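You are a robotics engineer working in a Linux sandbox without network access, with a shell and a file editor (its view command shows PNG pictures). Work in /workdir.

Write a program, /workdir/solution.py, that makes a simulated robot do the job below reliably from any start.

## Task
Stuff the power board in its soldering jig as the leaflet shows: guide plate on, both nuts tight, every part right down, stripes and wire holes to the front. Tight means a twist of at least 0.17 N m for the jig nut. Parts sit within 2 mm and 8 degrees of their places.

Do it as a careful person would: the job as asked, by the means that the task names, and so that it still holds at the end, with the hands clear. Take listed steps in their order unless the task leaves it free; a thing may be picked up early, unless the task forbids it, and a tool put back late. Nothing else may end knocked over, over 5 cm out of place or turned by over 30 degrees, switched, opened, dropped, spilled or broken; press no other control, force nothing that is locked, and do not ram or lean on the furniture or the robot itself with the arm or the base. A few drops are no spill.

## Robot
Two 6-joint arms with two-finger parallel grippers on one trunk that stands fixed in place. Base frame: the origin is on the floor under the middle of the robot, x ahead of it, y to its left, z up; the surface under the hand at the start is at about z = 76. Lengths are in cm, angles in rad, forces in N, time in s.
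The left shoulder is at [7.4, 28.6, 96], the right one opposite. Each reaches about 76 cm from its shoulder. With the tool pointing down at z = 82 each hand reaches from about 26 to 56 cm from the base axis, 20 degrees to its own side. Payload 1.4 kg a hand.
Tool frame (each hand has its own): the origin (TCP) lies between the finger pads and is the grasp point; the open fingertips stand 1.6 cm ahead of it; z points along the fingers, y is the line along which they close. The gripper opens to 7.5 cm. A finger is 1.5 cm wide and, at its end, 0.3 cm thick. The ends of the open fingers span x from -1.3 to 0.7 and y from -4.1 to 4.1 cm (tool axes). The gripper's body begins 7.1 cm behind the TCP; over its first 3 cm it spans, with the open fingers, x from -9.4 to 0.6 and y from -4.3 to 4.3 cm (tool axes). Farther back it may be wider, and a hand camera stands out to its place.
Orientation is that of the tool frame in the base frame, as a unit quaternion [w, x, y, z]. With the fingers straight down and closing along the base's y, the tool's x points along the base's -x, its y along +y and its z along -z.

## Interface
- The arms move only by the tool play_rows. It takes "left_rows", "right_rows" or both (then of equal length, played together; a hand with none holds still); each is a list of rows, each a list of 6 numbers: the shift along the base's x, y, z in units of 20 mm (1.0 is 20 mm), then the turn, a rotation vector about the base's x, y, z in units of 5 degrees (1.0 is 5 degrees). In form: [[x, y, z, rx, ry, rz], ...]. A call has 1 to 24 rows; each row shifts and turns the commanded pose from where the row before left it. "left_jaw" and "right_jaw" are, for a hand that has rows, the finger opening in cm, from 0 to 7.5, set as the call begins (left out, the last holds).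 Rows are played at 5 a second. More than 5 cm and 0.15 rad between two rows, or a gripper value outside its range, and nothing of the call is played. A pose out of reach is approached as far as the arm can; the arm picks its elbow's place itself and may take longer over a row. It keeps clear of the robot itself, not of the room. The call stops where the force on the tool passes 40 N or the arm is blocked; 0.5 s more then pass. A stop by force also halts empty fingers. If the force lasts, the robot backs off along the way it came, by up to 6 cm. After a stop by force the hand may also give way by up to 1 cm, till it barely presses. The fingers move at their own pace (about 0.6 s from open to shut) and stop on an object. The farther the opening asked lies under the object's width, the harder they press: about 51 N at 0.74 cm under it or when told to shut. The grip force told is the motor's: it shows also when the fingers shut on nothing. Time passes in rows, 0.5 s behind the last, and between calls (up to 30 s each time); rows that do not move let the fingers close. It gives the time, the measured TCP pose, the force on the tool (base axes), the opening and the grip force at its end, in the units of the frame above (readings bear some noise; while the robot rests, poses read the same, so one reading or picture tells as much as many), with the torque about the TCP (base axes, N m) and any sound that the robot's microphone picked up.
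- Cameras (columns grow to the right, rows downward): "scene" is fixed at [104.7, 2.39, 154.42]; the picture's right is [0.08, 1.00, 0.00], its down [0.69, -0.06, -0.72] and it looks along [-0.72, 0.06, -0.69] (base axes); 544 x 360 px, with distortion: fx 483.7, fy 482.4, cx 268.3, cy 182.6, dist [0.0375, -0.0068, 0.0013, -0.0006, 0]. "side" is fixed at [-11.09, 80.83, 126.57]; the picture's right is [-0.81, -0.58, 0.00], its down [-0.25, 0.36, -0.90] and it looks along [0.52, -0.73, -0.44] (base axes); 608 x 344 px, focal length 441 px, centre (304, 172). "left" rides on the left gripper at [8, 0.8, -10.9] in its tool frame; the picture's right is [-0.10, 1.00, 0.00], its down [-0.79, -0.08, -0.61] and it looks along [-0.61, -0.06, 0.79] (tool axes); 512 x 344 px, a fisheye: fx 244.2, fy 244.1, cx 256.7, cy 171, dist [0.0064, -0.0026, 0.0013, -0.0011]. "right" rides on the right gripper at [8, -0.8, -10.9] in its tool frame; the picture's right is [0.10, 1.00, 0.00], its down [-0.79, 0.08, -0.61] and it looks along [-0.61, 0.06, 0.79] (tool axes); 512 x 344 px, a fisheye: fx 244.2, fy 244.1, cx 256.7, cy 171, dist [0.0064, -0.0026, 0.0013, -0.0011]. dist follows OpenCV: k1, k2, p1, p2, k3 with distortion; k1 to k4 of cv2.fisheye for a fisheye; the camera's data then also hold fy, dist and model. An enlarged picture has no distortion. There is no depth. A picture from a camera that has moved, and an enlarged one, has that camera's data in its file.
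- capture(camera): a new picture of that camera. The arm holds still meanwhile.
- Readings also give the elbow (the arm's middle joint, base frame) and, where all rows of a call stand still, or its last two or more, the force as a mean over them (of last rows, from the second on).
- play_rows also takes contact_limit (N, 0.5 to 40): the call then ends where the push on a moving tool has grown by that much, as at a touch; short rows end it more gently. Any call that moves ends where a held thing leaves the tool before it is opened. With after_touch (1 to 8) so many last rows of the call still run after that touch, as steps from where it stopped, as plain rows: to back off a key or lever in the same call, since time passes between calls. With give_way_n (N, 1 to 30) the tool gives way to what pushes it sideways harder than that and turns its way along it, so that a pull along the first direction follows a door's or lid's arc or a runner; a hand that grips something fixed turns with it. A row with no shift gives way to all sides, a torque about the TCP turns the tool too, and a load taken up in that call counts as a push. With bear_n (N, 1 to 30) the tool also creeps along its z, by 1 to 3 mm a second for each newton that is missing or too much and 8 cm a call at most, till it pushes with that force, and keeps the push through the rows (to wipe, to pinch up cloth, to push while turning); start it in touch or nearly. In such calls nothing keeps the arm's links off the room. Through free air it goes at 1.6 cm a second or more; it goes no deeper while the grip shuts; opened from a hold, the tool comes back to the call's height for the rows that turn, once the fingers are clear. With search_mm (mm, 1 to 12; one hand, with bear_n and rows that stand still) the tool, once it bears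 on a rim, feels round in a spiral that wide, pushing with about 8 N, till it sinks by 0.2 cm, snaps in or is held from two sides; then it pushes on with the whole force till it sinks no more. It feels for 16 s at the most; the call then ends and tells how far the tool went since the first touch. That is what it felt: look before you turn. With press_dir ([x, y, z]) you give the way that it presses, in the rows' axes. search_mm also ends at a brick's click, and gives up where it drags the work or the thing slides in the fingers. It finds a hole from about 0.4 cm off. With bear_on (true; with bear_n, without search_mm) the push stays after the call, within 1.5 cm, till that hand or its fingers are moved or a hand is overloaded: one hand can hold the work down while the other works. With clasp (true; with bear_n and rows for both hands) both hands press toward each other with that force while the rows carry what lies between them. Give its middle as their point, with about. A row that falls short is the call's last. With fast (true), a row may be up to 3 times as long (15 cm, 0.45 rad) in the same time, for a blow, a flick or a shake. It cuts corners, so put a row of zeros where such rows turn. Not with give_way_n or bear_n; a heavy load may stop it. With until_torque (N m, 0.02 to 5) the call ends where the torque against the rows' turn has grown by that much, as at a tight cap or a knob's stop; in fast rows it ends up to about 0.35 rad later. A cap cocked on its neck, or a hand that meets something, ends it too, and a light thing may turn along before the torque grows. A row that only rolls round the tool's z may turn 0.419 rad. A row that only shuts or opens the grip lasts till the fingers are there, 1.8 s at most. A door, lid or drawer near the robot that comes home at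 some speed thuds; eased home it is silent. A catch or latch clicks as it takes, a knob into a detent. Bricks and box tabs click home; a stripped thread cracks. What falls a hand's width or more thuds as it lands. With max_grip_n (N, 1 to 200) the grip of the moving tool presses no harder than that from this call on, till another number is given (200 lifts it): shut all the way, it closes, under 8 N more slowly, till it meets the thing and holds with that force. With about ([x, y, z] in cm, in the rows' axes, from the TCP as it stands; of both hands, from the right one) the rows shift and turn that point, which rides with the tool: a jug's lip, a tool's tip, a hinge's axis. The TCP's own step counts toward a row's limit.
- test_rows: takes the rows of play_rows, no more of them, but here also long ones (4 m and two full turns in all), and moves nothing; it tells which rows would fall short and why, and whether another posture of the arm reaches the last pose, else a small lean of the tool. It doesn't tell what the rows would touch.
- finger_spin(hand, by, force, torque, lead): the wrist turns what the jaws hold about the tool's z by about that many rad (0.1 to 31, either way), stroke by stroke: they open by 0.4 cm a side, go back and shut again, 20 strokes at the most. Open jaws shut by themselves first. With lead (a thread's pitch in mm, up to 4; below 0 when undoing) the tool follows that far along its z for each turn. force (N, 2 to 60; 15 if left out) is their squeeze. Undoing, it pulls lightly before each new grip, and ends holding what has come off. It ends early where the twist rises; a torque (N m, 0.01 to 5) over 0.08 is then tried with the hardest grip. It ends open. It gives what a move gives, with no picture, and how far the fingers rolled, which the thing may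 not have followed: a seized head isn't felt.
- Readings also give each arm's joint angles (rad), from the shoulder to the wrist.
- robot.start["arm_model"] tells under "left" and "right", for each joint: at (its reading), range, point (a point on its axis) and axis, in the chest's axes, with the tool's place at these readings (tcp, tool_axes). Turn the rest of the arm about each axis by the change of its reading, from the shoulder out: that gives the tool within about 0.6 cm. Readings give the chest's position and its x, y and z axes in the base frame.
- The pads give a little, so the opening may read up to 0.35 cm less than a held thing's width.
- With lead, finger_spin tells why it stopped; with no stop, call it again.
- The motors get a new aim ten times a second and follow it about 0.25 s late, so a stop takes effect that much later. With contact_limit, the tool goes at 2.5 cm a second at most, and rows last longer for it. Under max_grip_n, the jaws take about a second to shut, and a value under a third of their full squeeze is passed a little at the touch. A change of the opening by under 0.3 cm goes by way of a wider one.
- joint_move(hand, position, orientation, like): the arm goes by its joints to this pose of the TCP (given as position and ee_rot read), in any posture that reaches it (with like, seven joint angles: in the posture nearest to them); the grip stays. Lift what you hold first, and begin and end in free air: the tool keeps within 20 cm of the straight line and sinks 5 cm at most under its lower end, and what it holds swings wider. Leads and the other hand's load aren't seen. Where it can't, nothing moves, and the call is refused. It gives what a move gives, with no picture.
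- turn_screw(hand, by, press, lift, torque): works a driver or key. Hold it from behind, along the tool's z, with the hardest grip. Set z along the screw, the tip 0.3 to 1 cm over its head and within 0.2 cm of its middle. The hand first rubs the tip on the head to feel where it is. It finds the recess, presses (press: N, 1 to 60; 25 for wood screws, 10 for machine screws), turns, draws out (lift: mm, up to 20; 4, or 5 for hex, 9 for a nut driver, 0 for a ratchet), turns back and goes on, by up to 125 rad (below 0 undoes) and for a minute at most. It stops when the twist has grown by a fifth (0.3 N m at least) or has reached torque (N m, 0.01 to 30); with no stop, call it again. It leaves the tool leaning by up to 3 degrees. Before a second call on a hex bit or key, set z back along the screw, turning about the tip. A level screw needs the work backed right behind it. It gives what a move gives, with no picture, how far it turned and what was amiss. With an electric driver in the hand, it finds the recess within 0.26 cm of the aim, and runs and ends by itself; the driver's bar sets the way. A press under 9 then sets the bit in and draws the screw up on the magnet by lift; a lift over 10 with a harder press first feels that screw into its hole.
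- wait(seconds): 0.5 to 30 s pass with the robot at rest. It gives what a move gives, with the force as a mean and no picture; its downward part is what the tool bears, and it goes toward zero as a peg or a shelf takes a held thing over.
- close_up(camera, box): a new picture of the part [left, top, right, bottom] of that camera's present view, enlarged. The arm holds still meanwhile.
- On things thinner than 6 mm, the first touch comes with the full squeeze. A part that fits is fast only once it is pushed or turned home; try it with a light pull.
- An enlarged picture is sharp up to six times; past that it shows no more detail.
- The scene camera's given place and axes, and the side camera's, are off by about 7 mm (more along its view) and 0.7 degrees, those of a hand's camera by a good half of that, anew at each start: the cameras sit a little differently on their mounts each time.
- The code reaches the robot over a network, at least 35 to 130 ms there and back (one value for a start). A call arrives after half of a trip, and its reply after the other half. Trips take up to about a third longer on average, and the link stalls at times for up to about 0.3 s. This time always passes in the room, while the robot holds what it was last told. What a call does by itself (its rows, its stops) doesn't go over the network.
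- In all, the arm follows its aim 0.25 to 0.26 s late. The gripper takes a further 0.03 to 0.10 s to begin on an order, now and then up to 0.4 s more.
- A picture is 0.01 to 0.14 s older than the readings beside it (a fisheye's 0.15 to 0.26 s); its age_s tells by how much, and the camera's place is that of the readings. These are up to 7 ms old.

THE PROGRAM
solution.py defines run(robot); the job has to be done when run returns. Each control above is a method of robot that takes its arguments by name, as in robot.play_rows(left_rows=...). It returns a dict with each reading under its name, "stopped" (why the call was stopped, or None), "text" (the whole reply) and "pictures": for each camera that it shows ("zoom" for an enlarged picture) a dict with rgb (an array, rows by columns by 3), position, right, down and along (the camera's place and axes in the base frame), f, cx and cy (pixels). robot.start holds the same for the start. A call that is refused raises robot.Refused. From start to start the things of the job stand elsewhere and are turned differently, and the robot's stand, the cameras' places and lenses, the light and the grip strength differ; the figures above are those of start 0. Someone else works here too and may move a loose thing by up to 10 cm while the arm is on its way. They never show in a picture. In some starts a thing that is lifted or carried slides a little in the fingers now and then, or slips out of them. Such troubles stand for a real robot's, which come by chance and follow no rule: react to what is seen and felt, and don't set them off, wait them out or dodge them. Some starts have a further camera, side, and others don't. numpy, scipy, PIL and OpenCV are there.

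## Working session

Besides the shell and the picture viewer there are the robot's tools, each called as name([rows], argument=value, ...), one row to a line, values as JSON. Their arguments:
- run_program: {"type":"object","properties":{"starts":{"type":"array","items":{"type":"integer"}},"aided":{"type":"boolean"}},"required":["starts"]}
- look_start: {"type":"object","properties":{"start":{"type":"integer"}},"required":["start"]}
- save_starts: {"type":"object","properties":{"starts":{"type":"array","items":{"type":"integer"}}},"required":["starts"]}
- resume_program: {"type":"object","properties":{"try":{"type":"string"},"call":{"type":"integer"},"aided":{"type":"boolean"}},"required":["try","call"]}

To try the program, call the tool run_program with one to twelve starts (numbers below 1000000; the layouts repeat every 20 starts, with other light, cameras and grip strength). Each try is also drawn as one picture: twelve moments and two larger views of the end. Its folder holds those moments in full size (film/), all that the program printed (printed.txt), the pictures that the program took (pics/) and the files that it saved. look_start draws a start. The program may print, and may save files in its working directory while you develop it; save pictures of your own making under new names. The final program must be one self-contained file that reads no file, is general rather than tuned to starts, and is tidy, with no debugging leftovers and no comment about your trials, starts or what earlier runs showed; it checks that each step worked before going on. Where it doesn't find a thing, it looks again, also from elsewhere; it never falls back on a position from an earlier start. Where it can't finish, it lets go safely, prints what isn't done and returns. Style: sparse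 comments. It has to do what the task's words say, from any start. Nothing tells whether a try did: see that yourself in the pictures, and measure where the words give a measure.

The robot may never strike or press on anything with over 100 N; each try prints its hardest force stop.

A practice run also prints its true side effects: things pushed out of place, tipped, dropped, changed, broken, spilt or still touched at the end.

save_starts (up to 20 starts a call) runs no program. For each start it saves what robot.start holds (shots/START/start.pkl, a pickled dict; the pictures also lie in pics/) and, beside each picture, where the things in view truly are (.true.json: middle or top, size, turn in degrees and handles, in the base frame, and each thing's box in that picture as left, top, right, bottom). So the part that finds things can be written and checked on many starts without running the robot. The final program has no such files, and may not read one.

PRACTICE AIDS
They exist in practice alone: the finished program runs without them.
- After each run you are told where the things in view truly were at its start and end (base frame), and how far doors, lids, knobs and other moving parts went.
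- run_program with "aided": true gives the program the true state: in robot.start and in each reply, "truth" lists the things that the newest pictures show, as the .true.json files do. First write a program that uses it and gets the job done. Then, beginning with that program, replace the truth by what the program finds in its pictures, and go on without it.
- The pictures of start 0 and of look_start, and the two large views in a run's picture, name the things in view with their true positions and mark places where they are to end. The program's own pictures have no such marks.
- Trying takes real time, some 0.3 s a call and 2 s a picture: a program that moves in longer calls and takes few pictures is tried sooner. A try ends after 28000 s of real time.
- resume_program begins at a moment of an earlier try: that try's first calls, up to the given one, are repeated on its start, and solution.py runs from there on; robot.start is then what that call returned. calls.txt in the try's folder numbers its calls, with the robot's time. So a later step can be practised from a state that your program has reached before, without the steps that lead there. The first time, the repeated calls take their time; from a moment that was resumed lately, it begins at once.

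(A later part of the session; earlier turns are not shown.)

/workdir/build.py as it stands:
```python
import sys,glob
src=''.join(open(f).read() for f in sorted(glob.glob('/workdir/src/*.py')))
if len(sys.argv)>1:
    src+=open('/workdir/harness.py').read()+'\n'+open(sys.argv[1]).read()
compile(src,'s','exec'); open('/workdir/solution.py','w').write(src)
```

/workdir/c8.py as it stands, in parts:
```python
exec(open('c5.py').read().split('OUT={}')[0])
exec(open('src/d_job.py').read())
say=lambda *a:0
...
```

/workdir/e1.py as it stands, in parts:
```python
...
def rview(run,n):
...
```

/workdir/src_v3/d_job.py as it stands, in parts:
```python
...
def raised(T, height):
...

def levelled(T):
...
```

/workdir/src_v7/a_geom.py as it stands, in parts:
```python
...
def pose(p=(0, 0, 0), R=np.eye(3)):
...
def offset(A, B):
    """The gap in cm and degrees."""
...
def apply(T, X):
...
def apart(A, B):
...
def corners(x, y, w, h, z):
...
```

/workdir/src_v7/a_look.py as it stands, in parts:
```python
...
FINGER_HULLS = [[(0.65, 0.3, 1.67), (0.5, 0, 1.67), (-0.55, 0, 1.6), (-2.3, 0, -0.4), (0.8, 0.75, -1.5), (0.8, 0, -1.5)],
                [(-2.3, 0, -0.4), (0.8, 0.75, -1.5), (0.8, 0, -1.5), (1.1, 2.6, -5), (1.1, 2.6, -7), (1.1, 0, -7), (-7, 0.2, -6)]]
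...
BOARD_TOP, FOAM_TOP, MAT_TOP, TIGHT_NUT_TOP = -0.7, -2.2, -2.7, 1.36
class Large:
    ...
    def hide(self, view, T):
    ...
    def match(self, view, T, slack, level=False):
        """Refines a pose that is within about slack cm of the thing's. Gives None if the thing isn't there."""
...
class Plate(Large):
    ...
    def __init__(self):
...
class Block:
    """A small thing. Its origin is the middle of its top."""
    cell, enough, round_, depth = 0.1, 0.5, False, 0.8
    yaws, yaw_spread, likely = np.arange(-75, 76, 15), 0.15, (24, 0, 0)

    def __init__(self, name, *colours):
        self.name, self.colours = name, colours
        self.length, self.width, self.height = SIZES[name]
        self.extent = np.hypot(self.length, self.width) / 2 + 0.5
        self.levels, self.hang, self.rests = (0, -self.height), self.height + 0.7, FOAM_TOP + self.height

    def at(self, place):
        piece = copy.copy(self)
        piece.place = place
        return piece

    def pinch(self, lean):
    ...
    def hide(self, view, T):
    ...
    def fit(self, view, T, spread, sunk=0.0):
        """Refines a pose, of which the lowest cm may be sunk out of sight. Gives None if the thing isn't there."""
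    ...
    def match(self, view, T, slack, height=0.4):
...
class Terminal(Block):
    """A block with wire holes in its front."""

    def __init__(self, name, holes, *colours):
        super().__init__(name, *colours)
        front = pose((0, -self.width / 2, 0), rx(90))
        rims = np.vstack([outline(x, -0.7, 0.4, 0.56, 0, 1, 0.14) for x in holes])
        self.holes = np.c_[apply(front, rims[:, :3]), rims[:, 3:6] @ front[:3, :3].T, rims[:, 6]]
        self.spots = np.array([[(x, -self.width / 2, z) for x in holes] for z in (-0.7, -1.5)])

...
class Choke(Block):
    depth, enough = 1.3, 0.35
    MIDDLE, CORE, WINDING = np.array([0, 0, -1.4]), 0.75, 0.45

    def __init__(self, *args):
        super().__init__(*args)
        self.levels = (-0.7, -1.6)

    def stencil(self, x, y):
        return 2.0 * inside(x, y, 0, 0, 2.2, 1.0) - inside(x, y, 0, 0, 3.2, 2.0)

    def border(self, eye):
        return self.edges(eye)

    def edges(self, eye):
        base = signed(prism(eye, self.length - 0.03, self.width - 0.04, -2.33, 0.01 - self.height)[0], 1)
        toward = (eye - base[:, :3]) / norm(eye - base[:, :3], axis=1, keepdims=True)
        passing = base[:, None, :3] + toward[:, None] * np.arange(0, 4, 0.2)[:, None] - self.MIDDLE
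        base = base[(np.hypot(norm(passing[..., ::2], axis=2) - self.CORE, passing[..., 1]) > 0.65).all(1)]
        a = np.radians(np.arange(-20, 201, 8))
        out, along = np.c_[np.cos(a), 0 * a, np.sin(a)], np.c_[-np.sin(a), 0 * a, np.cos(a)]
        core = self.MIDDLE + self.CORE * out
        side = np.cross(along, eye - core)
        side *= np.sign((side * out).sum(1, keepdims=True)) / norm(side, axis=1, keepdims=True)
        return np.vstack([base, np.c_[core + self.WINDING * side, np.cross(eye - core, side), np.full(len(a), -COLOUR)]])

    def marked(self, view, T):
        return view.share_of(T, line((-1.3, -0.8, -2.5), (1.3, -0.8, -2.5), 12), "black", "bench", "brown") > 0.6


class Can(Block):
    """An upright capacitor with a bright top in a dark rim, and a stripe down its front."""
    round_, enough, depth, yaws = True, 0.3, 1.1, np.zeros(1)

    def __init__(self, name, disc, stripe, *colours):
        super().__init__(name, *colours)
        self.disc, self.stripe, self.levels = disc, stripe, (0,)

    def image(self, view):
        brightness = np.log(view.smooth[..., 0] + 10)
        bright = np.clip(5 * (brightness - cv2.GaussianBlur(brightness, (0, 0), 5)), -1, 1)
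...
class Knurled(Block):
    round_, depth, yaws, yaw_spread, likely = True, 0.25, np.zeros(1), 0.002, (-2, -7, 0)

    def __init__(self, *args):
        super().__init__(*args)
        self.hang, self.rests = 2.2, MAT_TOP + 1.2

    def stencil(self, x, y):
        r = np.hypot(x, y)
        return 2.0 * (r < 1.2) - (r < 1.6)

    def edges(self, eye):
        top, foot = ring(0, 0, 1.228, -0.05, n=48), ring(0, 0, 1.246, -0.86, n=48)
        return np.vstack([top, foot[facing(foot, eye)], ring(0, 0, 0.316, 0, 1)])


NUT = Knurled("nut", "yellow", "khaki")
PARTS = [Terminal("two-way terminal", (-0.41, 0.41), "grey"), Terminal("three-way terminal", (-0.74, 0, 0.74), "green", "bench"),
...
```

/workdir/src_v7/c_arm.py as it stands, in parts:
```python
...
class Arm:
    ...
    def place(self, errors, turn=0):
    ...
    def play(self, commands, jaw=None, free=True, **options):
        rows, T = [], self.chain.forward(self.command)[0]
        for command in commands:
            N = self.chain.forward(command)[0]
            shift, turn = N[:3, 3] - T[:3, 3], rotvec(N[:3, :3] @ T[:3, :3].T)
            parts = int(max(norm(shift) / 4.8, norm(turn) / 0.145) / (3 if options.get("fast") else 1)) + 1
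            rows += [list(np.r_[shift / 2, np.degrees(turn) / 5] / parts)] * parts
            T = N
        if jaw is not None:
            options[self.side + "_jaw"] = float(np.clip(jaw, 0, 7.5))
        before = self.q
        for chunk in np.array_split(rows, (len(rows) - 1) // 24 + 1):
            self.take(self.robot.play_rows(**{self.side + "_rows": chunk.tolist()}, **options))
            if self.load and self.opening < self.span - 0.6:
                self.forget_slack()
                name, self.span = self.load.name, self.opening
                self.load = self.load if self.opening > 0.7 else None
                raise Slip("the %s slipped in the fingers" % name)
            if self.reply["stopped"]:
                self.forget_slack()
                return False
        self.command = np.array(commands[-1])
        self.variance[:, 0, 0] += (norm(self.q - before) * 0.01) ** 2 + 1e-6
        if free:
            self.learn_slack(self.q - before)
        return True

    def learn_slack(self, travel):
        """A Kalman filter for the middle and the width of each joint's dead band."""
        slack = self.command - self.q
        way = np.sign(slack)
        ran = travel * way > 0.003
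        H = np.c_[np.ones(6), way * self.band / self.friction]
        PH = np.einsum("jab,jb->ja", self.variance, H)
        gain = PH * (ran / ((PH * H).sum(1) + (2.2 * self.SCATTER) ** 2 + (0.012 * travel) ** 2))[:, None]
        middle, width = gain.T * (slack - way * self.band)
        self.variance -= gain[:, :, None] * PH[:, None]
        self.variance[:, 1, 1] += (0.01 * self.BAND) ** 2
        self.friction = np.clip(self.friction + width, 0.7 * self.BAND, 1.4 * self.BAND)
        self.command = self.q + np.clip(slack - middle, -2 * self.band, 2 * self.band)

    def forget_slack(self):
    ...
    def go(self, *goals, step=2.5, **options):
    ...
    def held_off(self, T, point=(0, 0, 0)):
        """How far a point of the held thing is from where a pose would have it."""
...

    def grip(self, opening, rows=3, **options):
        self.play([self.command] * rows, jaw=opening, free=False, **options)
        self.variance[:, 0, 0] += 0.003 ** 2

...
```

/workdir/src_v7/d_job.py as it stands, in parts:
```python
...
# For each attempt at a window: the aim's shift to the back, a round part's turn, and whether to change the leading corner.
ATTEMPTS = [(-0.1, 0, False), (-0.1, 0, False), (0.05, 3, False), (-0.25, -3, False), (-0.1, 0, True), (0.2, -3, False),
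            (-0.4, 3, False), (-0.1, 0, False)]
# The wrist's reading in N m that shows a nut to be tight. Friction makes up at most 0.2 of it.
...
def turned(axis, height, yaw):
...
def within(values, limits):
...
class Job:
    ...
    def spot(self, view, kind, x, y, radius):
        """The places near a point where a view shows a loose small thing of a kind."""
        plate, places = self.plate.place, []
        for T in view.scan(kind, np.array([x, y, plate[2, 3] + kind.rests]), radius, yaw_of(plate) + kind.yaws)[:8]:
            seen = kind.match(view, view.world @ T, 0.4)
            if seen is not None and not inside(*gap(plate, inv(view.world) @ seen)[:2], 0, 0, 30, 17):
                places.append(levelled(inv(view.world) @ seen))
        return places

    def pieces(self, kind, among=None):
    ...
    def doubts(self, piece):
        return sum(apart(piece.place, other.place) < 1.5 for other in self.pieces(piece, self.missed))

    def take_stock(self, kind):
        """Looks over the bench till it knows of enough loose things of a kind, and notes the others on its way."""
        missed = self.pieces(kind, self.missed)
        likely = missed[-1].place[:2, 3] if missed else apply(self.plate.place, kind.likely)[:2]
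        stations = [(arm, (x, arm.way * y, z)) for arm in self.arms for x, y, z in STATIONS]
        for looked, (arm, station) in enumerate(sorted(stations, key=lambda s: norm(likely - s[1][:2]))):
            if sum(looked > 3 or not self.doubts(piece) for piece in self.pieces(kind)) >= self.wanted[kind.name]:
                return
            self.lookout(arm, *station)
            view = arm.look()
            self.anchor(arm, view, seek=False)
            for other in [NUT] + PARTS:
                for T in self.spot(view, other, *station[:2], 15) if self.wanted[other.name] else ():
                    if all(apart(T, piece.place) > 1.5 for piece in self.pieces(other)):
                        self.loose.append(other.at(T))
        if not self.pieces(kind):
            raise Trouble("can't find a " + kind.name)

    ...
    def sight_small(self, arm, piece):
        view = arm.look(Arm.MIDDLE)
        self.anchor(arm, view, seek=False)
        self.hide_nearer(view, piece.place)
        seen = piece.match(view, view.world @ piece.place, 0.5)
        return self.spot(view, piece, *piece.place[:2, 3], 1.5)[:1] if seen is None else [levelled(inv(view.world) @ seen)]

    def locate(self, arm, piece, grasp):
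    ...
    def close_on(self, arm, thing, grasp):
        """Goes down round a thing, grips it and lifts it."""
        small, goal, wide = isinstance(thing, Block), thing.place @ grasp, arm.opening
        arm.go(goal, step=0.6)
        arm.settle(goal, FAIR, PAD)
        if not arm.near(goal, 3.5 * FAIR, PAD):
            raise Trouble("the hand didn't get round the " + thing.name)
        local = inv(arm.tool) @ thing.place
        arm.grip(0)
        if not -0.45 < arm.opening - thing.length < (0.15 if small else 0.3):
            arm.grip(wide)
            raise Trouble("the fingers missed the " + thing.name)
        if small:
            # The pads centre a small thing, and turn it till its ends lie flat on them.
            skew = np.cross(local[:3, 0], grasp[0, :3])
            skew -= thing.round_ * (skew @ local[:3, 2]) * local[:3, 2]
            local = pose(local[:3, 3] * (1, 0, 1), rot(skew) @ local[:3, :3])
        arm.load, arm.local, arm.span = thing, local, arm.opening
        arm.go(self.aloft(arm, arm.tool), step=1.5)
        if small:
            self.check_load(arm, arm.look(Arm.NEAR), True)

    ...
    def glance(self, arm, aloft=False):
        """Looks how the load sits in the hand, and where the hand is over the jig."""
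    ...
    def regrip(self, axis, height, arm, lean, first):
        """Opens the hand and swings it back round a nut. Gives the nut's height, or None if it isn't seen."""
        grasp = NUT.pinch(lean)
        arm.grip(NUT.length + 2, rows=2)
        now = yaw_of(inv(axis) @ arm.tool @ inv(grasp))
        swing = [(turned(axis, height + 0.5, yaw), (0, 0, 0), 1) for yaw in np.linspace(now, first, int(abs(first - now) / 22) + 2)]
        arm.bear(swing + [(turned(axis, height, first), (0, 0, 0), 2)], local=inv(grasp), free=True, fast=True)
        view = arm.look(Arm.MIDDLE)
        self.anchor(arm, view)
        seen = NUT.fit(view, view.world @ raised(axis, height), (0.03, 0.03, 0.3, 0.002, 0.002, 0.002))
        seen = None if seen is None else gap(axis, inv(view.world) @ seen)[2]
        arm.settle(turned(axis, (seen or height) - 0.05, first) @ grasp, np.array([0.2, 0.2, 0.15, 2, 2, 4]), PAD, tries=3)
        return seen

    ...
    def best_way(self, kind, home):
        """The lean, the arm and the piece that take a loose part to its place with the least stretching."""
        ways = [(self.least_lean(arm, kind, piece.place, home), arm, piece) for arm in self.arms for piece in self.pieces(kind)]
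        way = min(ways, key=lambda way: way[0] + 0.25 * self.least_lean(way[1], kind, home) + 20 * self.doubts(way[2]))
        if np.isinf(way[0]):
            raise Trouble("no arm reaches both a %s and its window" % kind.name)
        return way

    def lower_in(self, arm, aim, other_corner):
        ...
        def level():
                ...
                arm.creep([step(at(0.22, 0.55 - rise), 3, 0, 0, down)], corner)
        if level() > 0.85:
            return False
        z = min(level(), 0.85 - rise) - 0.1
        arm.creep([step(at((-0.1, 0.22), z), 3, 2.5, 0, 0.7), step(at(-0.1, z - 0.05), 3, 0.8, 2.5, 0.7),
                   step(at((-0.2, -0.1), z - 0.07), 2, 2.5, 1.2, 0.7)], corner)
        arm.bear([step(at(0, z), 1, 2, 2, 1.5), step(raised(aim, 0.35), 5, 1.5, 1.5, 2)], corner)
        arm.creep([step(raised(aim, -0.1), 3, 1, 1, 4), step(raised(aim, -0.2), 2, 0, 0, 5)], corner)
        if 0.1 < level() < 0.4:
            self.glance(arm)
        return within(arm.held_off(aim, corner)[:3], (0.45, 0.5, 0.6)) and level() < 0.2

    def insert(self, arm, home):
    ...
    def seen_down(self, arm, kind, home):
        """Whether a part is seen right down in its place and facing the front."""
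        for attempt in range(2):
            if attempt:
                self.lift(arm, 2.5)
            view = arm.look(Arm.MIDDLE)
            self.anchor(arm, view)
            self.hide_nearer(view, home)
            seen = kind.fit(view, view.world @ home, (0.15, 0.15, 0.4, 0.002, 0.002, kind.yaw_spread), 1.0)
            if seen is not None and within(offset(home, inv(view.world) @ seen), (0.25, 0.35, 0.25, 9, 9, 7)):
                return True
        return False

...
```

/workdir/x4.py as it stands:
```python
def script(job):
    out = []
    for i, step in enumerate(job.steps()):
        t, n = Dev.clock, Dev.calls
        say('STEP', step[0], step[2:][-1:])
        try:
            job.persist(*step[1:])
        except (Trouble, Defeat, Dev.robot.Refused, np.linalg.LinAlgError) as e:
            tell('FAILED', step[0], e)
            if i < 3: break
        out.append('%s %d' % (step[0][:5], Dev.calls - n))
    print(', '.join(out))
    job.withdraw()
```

```bash
cd /workdir; python - <<'EOF'
import re
def sub(f,a,b):
    s=open(f).read(); assert s.count(a)==1,(f,a,s.count(a)); open(f,'w').write(s.replace(a,b))
c='src/c_arm.py'; d='src/d_job.py'; l='src/a_look.py'
sub(c,"(norm(self.q - before) * 0.01) ** 2 + 1e-6","(norm(self.q - before) * 0.008) ** 2 + 1e-6")
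sub(c,"""        self.variance[:, 1, 1] += (0.01 * self.BAND) ** 2
        self.friction = np.clip(self.friction + width, 0.7 * self.BAND, 1.4 * self.BAND)
        self.command = self.q + np.clip(slack - middle, -2 * self.band, 2 * self.band)
""","""        self.variance[:, 1, 1] += (0.004 * self.BAND) ** 2
        self.friction = np.clip(self.friction + width, 0.7 * self.BAND, 1.4 * self.BAND)
        self.command = self.command - middle
        if (np.abs(self.command - self.q) > self.band + 0.07)[1:3].any():
            self.forget_slack()
""")
sub(c,"self.play([self.command] * rows, jaw=opening","self.play([(self.command + self.q) / 2] * rows, jaw=opening")
sub(c,"""    def grip(self""","""    def fingertip_depth(self):
        \"\"\"How far the fingers reach below the held thing's top.\"\"\"
        return -apply(inv(self.local), np.array(FINGER_HULLS[0]))[:, 2].min()

    def grip(self""")
sub(l,"cell, enough, round_, depth = 0.1, 0.5, False, 0.8","cell, enough, round_ = 0.1, 0.5, False")
sub(l,"""    def __init__(self, name, *colours):
        self.name, self.colours = name, colours
""","""    def __init__(self, name, depth, *colours):
        self.name, self.depth, self.colours = name, depth, colours
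""")
sub(l,"""    def __init__(self, name, holes, *colours):
        super().__init__(name, *colours)""","""    def __init__(self, name, depth, holes, *colours):
        super().__init__(name, depth, *colours)""")
sub(l,"depth, enough = 1.3, 0.35","enough = 0.35")
sub(l,"round_, enough, depth, yaws = True, 0.3, 1.1, np.zeros(1)","round_, enough, yaws = True, 0.3, np.zeros(1)")
sub(l,"""    def __init__(self, name, disc, stripe, *colours):
        super().__init__(name, *colours)""","""    def __init__(self, name, depth, disc, stripe, *colours):
        super().__init__(name, depth, *colours)""")
sub(l,"round_, depth, yaws, yaw_spread, likely = True, 0.25, np.zeros(1), 0.002, (-2, -7, 0)","round_, yaws, yaw_spread, likely = True, np.zeros(1), 0.002, (-2, -7, 0)")
s=open(l).read(); s=s[:s.index('NUT = Knurled')]+'''NUT = Knurled("nut", 0.25, "yellow", "khaki")
PARTS = [Terminal("two-way terminal", 0.68, (-0.41, 0.41), "grey"),
         Terminal("three-way terminal", 0.68, (-0.74, 0, 0.74), "green", "bench"),
         Block("relay", 0.68, "orange", "red"),
         Can("small capacitor", 0.95, 0.587, 0.305, "blue"),
         Block("film capacitor", 0.78, "yellow"),
         Choke("ring choke", 1.3, "orange", "yellow", "red"),
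         Block("transformer", 0.9, "blue"),
         Can("large capacitor", 1.1, 1.04, 0.48, "black", "brown", "bench")]
'''; open(l,'w').write(s)
sub(l,'''"""A small thing. Its origin is the middle of its top."""''','''"""A small thing, gripped at a depth below its top. Its origin is the middle of its top."""''')

sub(d,"""ATTEMPTS = [(-0.1, 0, False), (-0.1, 0, False), (0.05, 3, False), (-0.25, -3, False), (-0.1, 0, True), (0.2, -3, False),
            (-0.4, 3, False), (-0.1, 0, False)]""","""ATTEMPTS = [(-0.1, 0, False), (-0.1, 0, False), (-0.1, 0, True), (0.05, 3, False), (-0.25, -3, False), (0.05, -3, True),
            (-0.25, 3, True), (0.2, -3, False), (-0.4, 3, False), (-0.1, 0, False)]""")
sub(d,"""        if small:
            # The pads centre a small thing, and turn it till its ends lie flat on them.
""","""        if small:
            # The pads centre a small thing, and turn it till its ends lie flat on them.
            local[:3, 3] = (inv(arm.tool) @ thing.place)[:3, 3]
""")
sub(d,"""        if 0.1 < level() < 0.4:
            self.glance(arm)
        return within(arm.held_off(aim, corner)[:3], (0.45, 0.5, 0.6)) and level() < 0.2
""","""        # Fingers that reach deep come to rest on the plate. The part then sinks the rest of its way when let go.
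        limit = np.clip(arm.fingertip_depth() - part.height - BOARD_TOP + 0.05, 0.25, 0.48)
        if abs(level() - limit) < 0.12:
            self.glance(arm)
        return within(arm.held_off(aim, corner)[:3], (0.45, 0.5, 0.6)) and level() < limit
""")
sub(d,"""            seen = kind.fit(view, view.world @ home, (0.15, 0.15, 0.4, 0.002, 0.002, kind.yaw_spread), 1.0)
            if seen is not None and within(offset(home, inv(view.world) @ seen), (0.25, 0.35, 0.25, 9, 9, 7)):
                return True
""","""            spread = (0.1, 0.1, 0.15, 0.002, 0.002, kind.yaw_spread)
            fits = [(kind.fit(view, view.world @ raised(home, z), spread, 1.0), view.points) for z in (0, 0.35, 0.7)]
            seen = max(fits, key=lambda fit: fit[1])[0]
            if seen is not None and within(offset(home, inv(view.world) @ seen), (0.25, 0.35, 0.27, 9, 9, 7)):
                return True
""")
sub(d,"""        arm.grip(NUT.length + 2, rows=2)
        now =""","""        arm.grip(NUT.length + 3.2, rows=2)
        now =""")
sub(d,"turned(axis, height + 0.5, yaw)","turned(axis, height + 0.9, yaw)")
EOF
cat > k6.py <<'EOF'
import re,glob,pickle,numpy as np,sys
exec(open('e1.py').read().split("if __name__")[0])
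np.set_printoptions(precision=2,suppress=True,linewidth=200)
K={k.name:k for k in PARTS}
for run in sys.argv[1:]:
    win=None
    for l in open('runs/%s/log.txt'%run):
        m=re.match(r'\[(\d+) \d+s\] STEP (.*) \(\((.*), (.*)\),\)',l)
        if m: name,win=m[2],(float(m[3]),float(m[4]))
        m=re.match(r'\[(\d+) \d+s\] (seen_down)',l)
        if not m: continue
        n=int(m[1]); v=rview(run,n); d=v.d; kind=K[name]
        home=d['plate']@pose((*win,BOARD_TOP+kind.height))
        eye=inv(v.world)[:3,3]; limit=norm(home[:2,3]-eye[:2])-1
        for x,y,w,h,top in d['blocks']:
            if norm(apply(d['plate'],(x,y,0))[:2]-eye[:2])<limit: v.hide(v.world@d['plate'],np.vstack([corners(x,y,w,h,0),corners(x,y,w,h,top)]),2)
        out=[]
        for dy,dz in ((0,0),(0,.45),(0.15,.45),(-0.15,.45),(0,0.7),(0.25,0.7),(-0.25,0.7)):
            H=home@pose((0,-dy,-dz))
            fits=[(kind.fit(v,v.world@raised(H,z),(0.1,0.1,0.15,0.002,0.002,kind.yaw_spread),1.0),v.points) for z in (0,0.35,0.7)]
            s=max(fits,key=lambda f:f[1])[0]
            o=None if s is None else offset(H,inv(v.world)@s)
            out.append('   none    ' if s is None else '%5.2f %5.2f%s'%(o[1],o[2],'*' if within(o,(0.25,0.35,0.27,9,9,7)) else ' '))
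        print(run[-2:],n,name[:7],' | '.join(out))
EOF
python k6.py 026_start20 026_start21
```

```text
20 373 two-way -0.07  0.07* | -0.05  0.49  |  0.03  0.56  |  0.01  0.23* | -0.00  0.68  |  0.14  0.79  | -0.08  0.46 
20 456 three-w -0.04  0.07* | -0.03  0.52  |  0.06  0.56  | -0.11  0.47  | -0.04  0.77  |  0.11  0.84  | -0.18  0.70 
20 486 three-w -0.12  0.10* | -0.11  0.54  | -0.04  0.62  | -0.22  0.50  | -0.12  0.80  | -0.11  0.68  | -0.24  0.67 
20 507 three-w -0.10  0.09* | -0.09  0.52  | -0.01  0.61  | -0.20  0.48  | -0.10  0.79  | -0.11  0.70  | -0.23  0.65 
20 531 relay -0.00  0.03* |  0.01  0.46  |  0.09  0.52  | -0.02  0.35  | -0.00  0.73  |  0.11  0.84  | -0.08  0.58 
20 564 relay -0.08  0.07* | -0.07  0.51  | -0.03  0.56  | -0.11  0.46  | -0.08  0.77  | -0.00  0.84  | -0.16  0.69 
20 590 relay -0.05  0.06* | -0.03  0.49  |  0.05  0.55  | -0.03  0.34  | -0.05  0.76  |  0.09  0.86  | -0.18  0.64 
20 615 relay -0.09  0.08* | -0.07  0.51  |  0.01  0.57  | -0.16  0.44  | -0.02  0.70  |  0.05  0.89  | -0.15  0.56 
20 647 small c -0.01  0.06* |  0.01  0.50  |  0.08  0.56  |  0.02  0.35  |  0.06  0.70  |  0.11  0.88  | -0.04  0.57 
20 675 small c -0.01  0.07* |  0.09  0.42  |  0.09  0.58  |  0.03  0.33  |  0.07  0.69  |  0.12  0.89  |  0.07  0.45 
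20 705 film ca -0.03  0.05* | -0.02  0.49  |  0.07  0.52  | -0.11  0.45  | -0.03  0.75  |  0.11  0.81  | -0.13  0.66 
20 730 film ca -0.04  0.08* | -0.06  0.33  |  0.06  0.54  |  0.06  0.48  | -0.04  0.78  | -0.01  0.61  | -0.09  0.74 
20 758 ring ch -0.16  0.13* | -0.10  0.56  | -0.10  0.60  | -0.07  0.50  | -0.07  0.80  | -0.01  0.85  | -0.03  0.71 
20 797 large c  0.03  0.06* |  0.03  0.51  |  0.12  0.54  | -0.01  0.46  |  0.05  0.75  |  0.17  0.82  | -0.07  0.69 
20 822 large c -0.02  0.14* |  0.09  0.45  |  0.10  0.60  | -0.05  0.52  |  0.05  0.80  |  0.11  0.91  | -0.04  0.70 
21 400 two-way -0.05  0.05* | -0.03  0.48  |  0.07  0.54  | -0.07  0.35  |  0.01  0.67  |  0.05  0.48  | -0.15  0.58 
21 422 three-w -0.07  0.07* | -0.07  0.51  |  0.03  0.54  | -0.16  0.49  | -0.07  0.77  |  0.08  0.80  | -0.22  0.72 
21 454 three-w -0.11  0.08* | -0.10  0.52  | -0.01  0.58  | -0.21  0.48  | -0.11  0.78  | -0.12  0.70  | -0.23  0.64 
21 475 three-w -0.09  0.07* | -0.08  0.50  |  0.00  0.59  | -0.23  0.51  | -0.09  0.77  | -0.10  0.71  | -0.23  0.64 
21 584 relay -0.04  0.05* | -0.01  0.47  |  0.06  0.54  | -0.08  0.41  | -0.04  0.75  |  0.09  0.85  | -0.15  0.64 
21 606 relay -0.05  0.07* | -0.04  0.51  |  0.01  0.55  | -0.09  0.48  | -0.05  0.77  |  0.03  0.83  | -0.14  0.71 
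21 634 relay -0.09  0.07* | -0.03  0.45  |  0.03  0.54  | -0.12  0.39  | -0.04  0.72  |  0.09  0.84  | -0.13  0.55 
21 660 relay -0.10  0.08* | -0.13  0.57  |  0.02  0.56  | -0.15  0.40  | -0.06  0.72  |  0.09  0.85  | -0.16  0.55 
21 727 small c -0.05  0.09* | -0.03  0.52  |  0.03  0.59  | -0.16  0.51  | -0.05  0.79  |  0.06  0.90  |  0.05  0.50 
21 752 small c -0.04  0.10* |  0.07  0.46  |  0.04  0.61  |  0.02  0.37  |  0.05  0.73  |  0.07  0.92  | -0.12  0.66 
21 778 film ca -0.06  0.05* | -0.04  0.49  |  0.03  0.53  | -0.10  0.45  | -0.06  0.75  |  0.06  0.82  | -0.15  0.67 
21 822 film ca -0.08  0.06* | -0.07  0.51  | -0.00  0.54  | -0.15  0.48  | -0.08  0.76  |  0.07  0.80  | -0.20  0.71 
21 846 ring ch -0.10  0.11* | -0.01  0.53  | -0.05  0.58  | -0.11  0.52  | -0.03  0.78  |  0.01  0.84  | -0.11  0.74 
21 880 transfo -0.15 -0.10* | -0.14  0.35  | -0.01  0.35  | -0.28  0.34  | -0.14  0.60  |  0.08  0.61  | -0.37  0.59 
21 914 large c -0.06  0.08* | -0.09  0.55  |  0.15  0.44  | -0.09  0.49  | -0.02  0.76  |  0.04  0.85  | -0.13  0.71 
21 936 large c -0.08  0.08* | -0.03  0.49  |  0.06  0.53  | -0.09  0.43  | -0.04  0.75  |  0.12  0.81  | -0.13  0.64 
```

```bash
cd /workdir; python - <<'EOF'
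def sub(f,a,b):
    s=open(f).read(); assert s.count(a)==1,(f,a,s.count(a)); open(f,'w').write(s.replace(a,b))
c='src/c_arm.py'; d='src/d_job.py'; l='src/a_look.py'
sub(l,"""    def at(self, place):
        piece = copy.copy(self)
        piece.place = place
        return piece
""","""    def piece(self, view, T):
        \"\"\"One of this kind, as it was just fitted to a view.\"\"\"
        piece = copy.copy(self)
        piece.place, piece.points, piece.sure = levelled(inv(view.world) @ T), view.points, view.share > 0.75
        return piece
""")
sub(d,'''        """The places near a point where a view shows a loose small thing of a kind."""
        plate, places = self.plate.place, []''','''        """The loose small things of a kind that a view shows near a point."""
        plate, pieces = self.plate.place, []''')
sub(d,"""                places.append(levelled(inv(view.world) @ seen))
        return places
""","""                pieces.append(kind.piece(view, seen))
        return pieces
""")
sub(d,"""        return sum(apart(piece.place, other.place) < 1.5 for other in self.pieces(piece, self.missed))
""","""        return (not piece.sure) + sum(apart(piece.place, other.place) < 1.5 for other in self.pieces(piece, self.missed))

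    def note(self, piece):
        same = [other for other in self.pieces(piece) if apart(piece.place, other.place) < 1.5]
        if all((piece.sure, piece.points) > (other.sure, other.points) for other in same):
            self.loose = [other for other in self.loose if other not in same] + [piece]
""")
sub(d,"""        missed = self.pieces(kind, self.missed)
""","""        missed = [piece for piece in self.pieces(kind, self.missed) if piece.sure]
""")
sub(d,"""                for T in self.spot(view, other, *station[:2], 15) if self.wanted[other.name] else ():
                    if all(apart(T, piece.place) > 1.5 for piece in self.pieces(other)):
                        self.loose.append(other.at(T))
""","""                for piece in self.spot(view, other, *station[:2], 15) if self.wanted[other.name] else ():
                    self.note(piece)
""")
sub(d,"""        return self.spot(view, piece, *piece.place[:2, 3], 1.5)[:1] if seen is None else [levelled(inv(view.world) @ seen)]
""","""        found = self.spot(view, piece, *piece.place[:2, 3], 1.5) if seen is None else [piece.piece(view, seen)]
        return [other.place for other in found[:1]]
""")
sub(d,"""        if np.isinf(way[0]):
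""","""        if np.isinf(way[0]):
            self.missed += self.pieces(kind)
            self.loose = [piece for piece in self.loose if piece.name != kind.name]
""")
EOF
grep -n "\.at(" src/*.py mock.py harness.py; cat mock.py | head -80
```

```text
"""Ideal stand-in for the robot and the vision, to catch errors in the job's logic."""
import sys,os,pickle
os.makedirs('/tmp/mock',exist_ok=True); code=open('/workdir/solution.py').read(); os.chdir('/tmp/mock'); open('log.txt','w')
exec(compile(code,'/workdir/solution.py','exec'))
START=pickle.load(open('/workdir/shots/%s/start.pkl'%sys.argv[1],'rb')); DX=float(sys.argv[2]) if len(sys.argv)>2 else 0
TRUE={'transformer':[(52.4,-8.4)],'ring choke':[(52.4,-15.2)],'large capacitor':[(52.4,-21.6),(52.4,-27.6)],'small capacitor':[(47.2,-21.6),(47.2,-27.6)],
 'film capacitor':[(47,-8.4),(47,-14.8)],'relay':[(42.2,y) for y in (-8.4,-14.8,-21.6,-27.6)],'three-way terminal':[(37.6,y) for y in (-14.8,-21.6,-27.6)],'two-way terminal':[(37.6,-8.4)]}
W=[[k,pose((x,y,77.5+SIZES[k][2]),rz(-90))] for k in TRUE for x,y in TRUE[k]]+[['nut',pose((35.8,y,78.2),rz(-90))] for y in (6,14)]
W+=[['jig',pose((46.4,10,79.37),rz(-90))],['board',pose((45.2,30.5,77.8))],['guide plate',pose((45.2,45.5,78.2))]]
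for w in W: w[1][0,3]+=DX
Arm.BAND=Arm.BAND*1e-3; Arm.PLAY=Arm.PLAY*0; Arm.STIFFNESS=Arm.STIFFNESS*100; Arm.SCATTER=Arm.SCATTER*0.1
class Robot:
    class Refused(Exception): pass
    def __init__(s):
        s.start=START; chest=pose(START["chest position"], rot(rotvec(np.array(START["chest axes"]).T)))
        s.ch={a:Chain(START['arm_model'][a],chest) for a in('left','right')}; s.q={a:np.array(START[a+'_joint angles'])[Chain.JOINTS] for a in s.ch}
        s.w={a:7.5 for a in s.ch}; s.held={}; s.clock=0; s.turn=0
    def T(s,a): return s.ch[a].forward(s.q[a])[0]
    def reply(s):
        r=dict(clock=s.clock,stopped=None,text='')
        for a in s.ch: r.update({a+'_joint angles':list(np.insert(s.q[a],2,0)),a+'_grip_width':s.w[a],a+'_finger_force':30*(a in s.held),a+'_ft_force':[0,0,0],a+'_wrist_torque':[0,0,0.5 if a in s.held and s.held[a][0][0]=='nut' and s.held[a][0][1][2,3]<81.1 else 0.08],a+'_position':list(s.T(a)[:3,3])})
        return r
    def play_rows(s,**k):
        for a in s.ch:
            if a+'_rows' not in k: continue
            rows=k[a+'_rows']; assert 1<=len(rows)<=24; s.clock+=len(rows)*0.2+0.6
            if a+'_jaw' in k:
                j=k[a+'_jaw']; s.held.pop(a,None); s.w[a]=j
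                for w in W:
                    p,L={'board':((0,1.2,1.5),3.4),'guide plate':((0,-2,1.1),3.0),'jig':((0,0,-99),1)}.get(w[0]) or ((0,0,-0.6),SIZES[w[0]][0])
                    if norm(apply(w[1],p)-apply(s.T(a),PAD))<1.2 and j<L: s.held[a]=(w,inv(s.T(a))@w[1]); s.w[a]=L-0.05
            T=s.T(a)
            for r in rows:
                f=3 if k.get('fast') else 1; assert norm(r[:3])*2<=5*f and np.radians(norm(r[3:])*5)<=0.15*f
                T=pose(T[:3,3]+2*np.array(r[:3]),rot(np.radians(5*np.array(r[3:])))@T[:3,:3]); s.q[a]=s.ch[a].solve(T,s.q[a])
            if a in s.held:
                w,l=s.held[a]; w[1]=s.T(a)@l
                if w[0]=='nut' and k.get('until_torque') and w[1][2,3]<81.1: return dict(s.reply(),stopped='torque')
                if w[0]=='nut' and (k.get('fast') or k.get('until_torque')): w[1][2,3]=max(81.05,w[1][2,3]-0.15)
        return s.reply()
    def close_up(s,camera,box):
        s.clock+=0.2; s.cam=camera
        return dict(pictures=dict(zoom=dict(rgb=np.full((64,64,3),100,np.uint8),f=30,cx=32,cy=32)),stopped=None,text='',clock=s.clock)
R=Robot()
def cam(): return getattr(Dev.job,R.cam).eye@inv(R.T(R.cam))
def nearest(name,view,T,d):
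    view.covariance=np.diag([1e-4]*3+[1e-6]*3); view.points=199; view.share=1.0; view.marks.append((T,np.zeros((1,7)),1.0))
    c=[cam()@w[1] for w in W if w[0]==name and norm((cam()@w[1]-T)[:3,3])<d]
    if c and name=='nut': c=[pose(c[0][:3,3],T[:3,:3])]
    return c[0] if c else None
Large.match=lambda s,v,T,slack,level=False: nearest(s.name,v,T,2*slack+0.3)
Large.seek=lambda s,v,c,r,y: nearest(s.name,v,v.world@pose(c),r)
Block.fit=lambda s,v,T,spread,sunk=0: nearest(s.name,v,T,1.0)
for c in (Block,Terminal,Choke,Can): c.marked=lambda *a: True
View.scan=lambda v,k,c,r,y: [w[1] for w in W if w[0]==k.name and norm(w[1][:2,3]-c[:2])<min(r,11)]
View.share_of=lambda *a: 1.0
def learn(s): s.grey=np.ones(3)*50; return True
Arm.learn_camera=learn
if len(sys.argv)>3: exec(sys.argv[3])
run(R)
```

```bash
cd /workdir; python build.py x4.py && time python mock.py 0
```

```text
findi 16, board 19, guide 24, nut 69, nut 57, two-w 25, three 33, three 22, three 21, relay 22, relay 21, relay 22, relay 21, small 21, small 21, film  22, film  21, ring  22, trans 22, large 22, large 21
[545 808s] END wall 36
real	0m36.093s
user	0m36.071s
sys	0m0.152s
```

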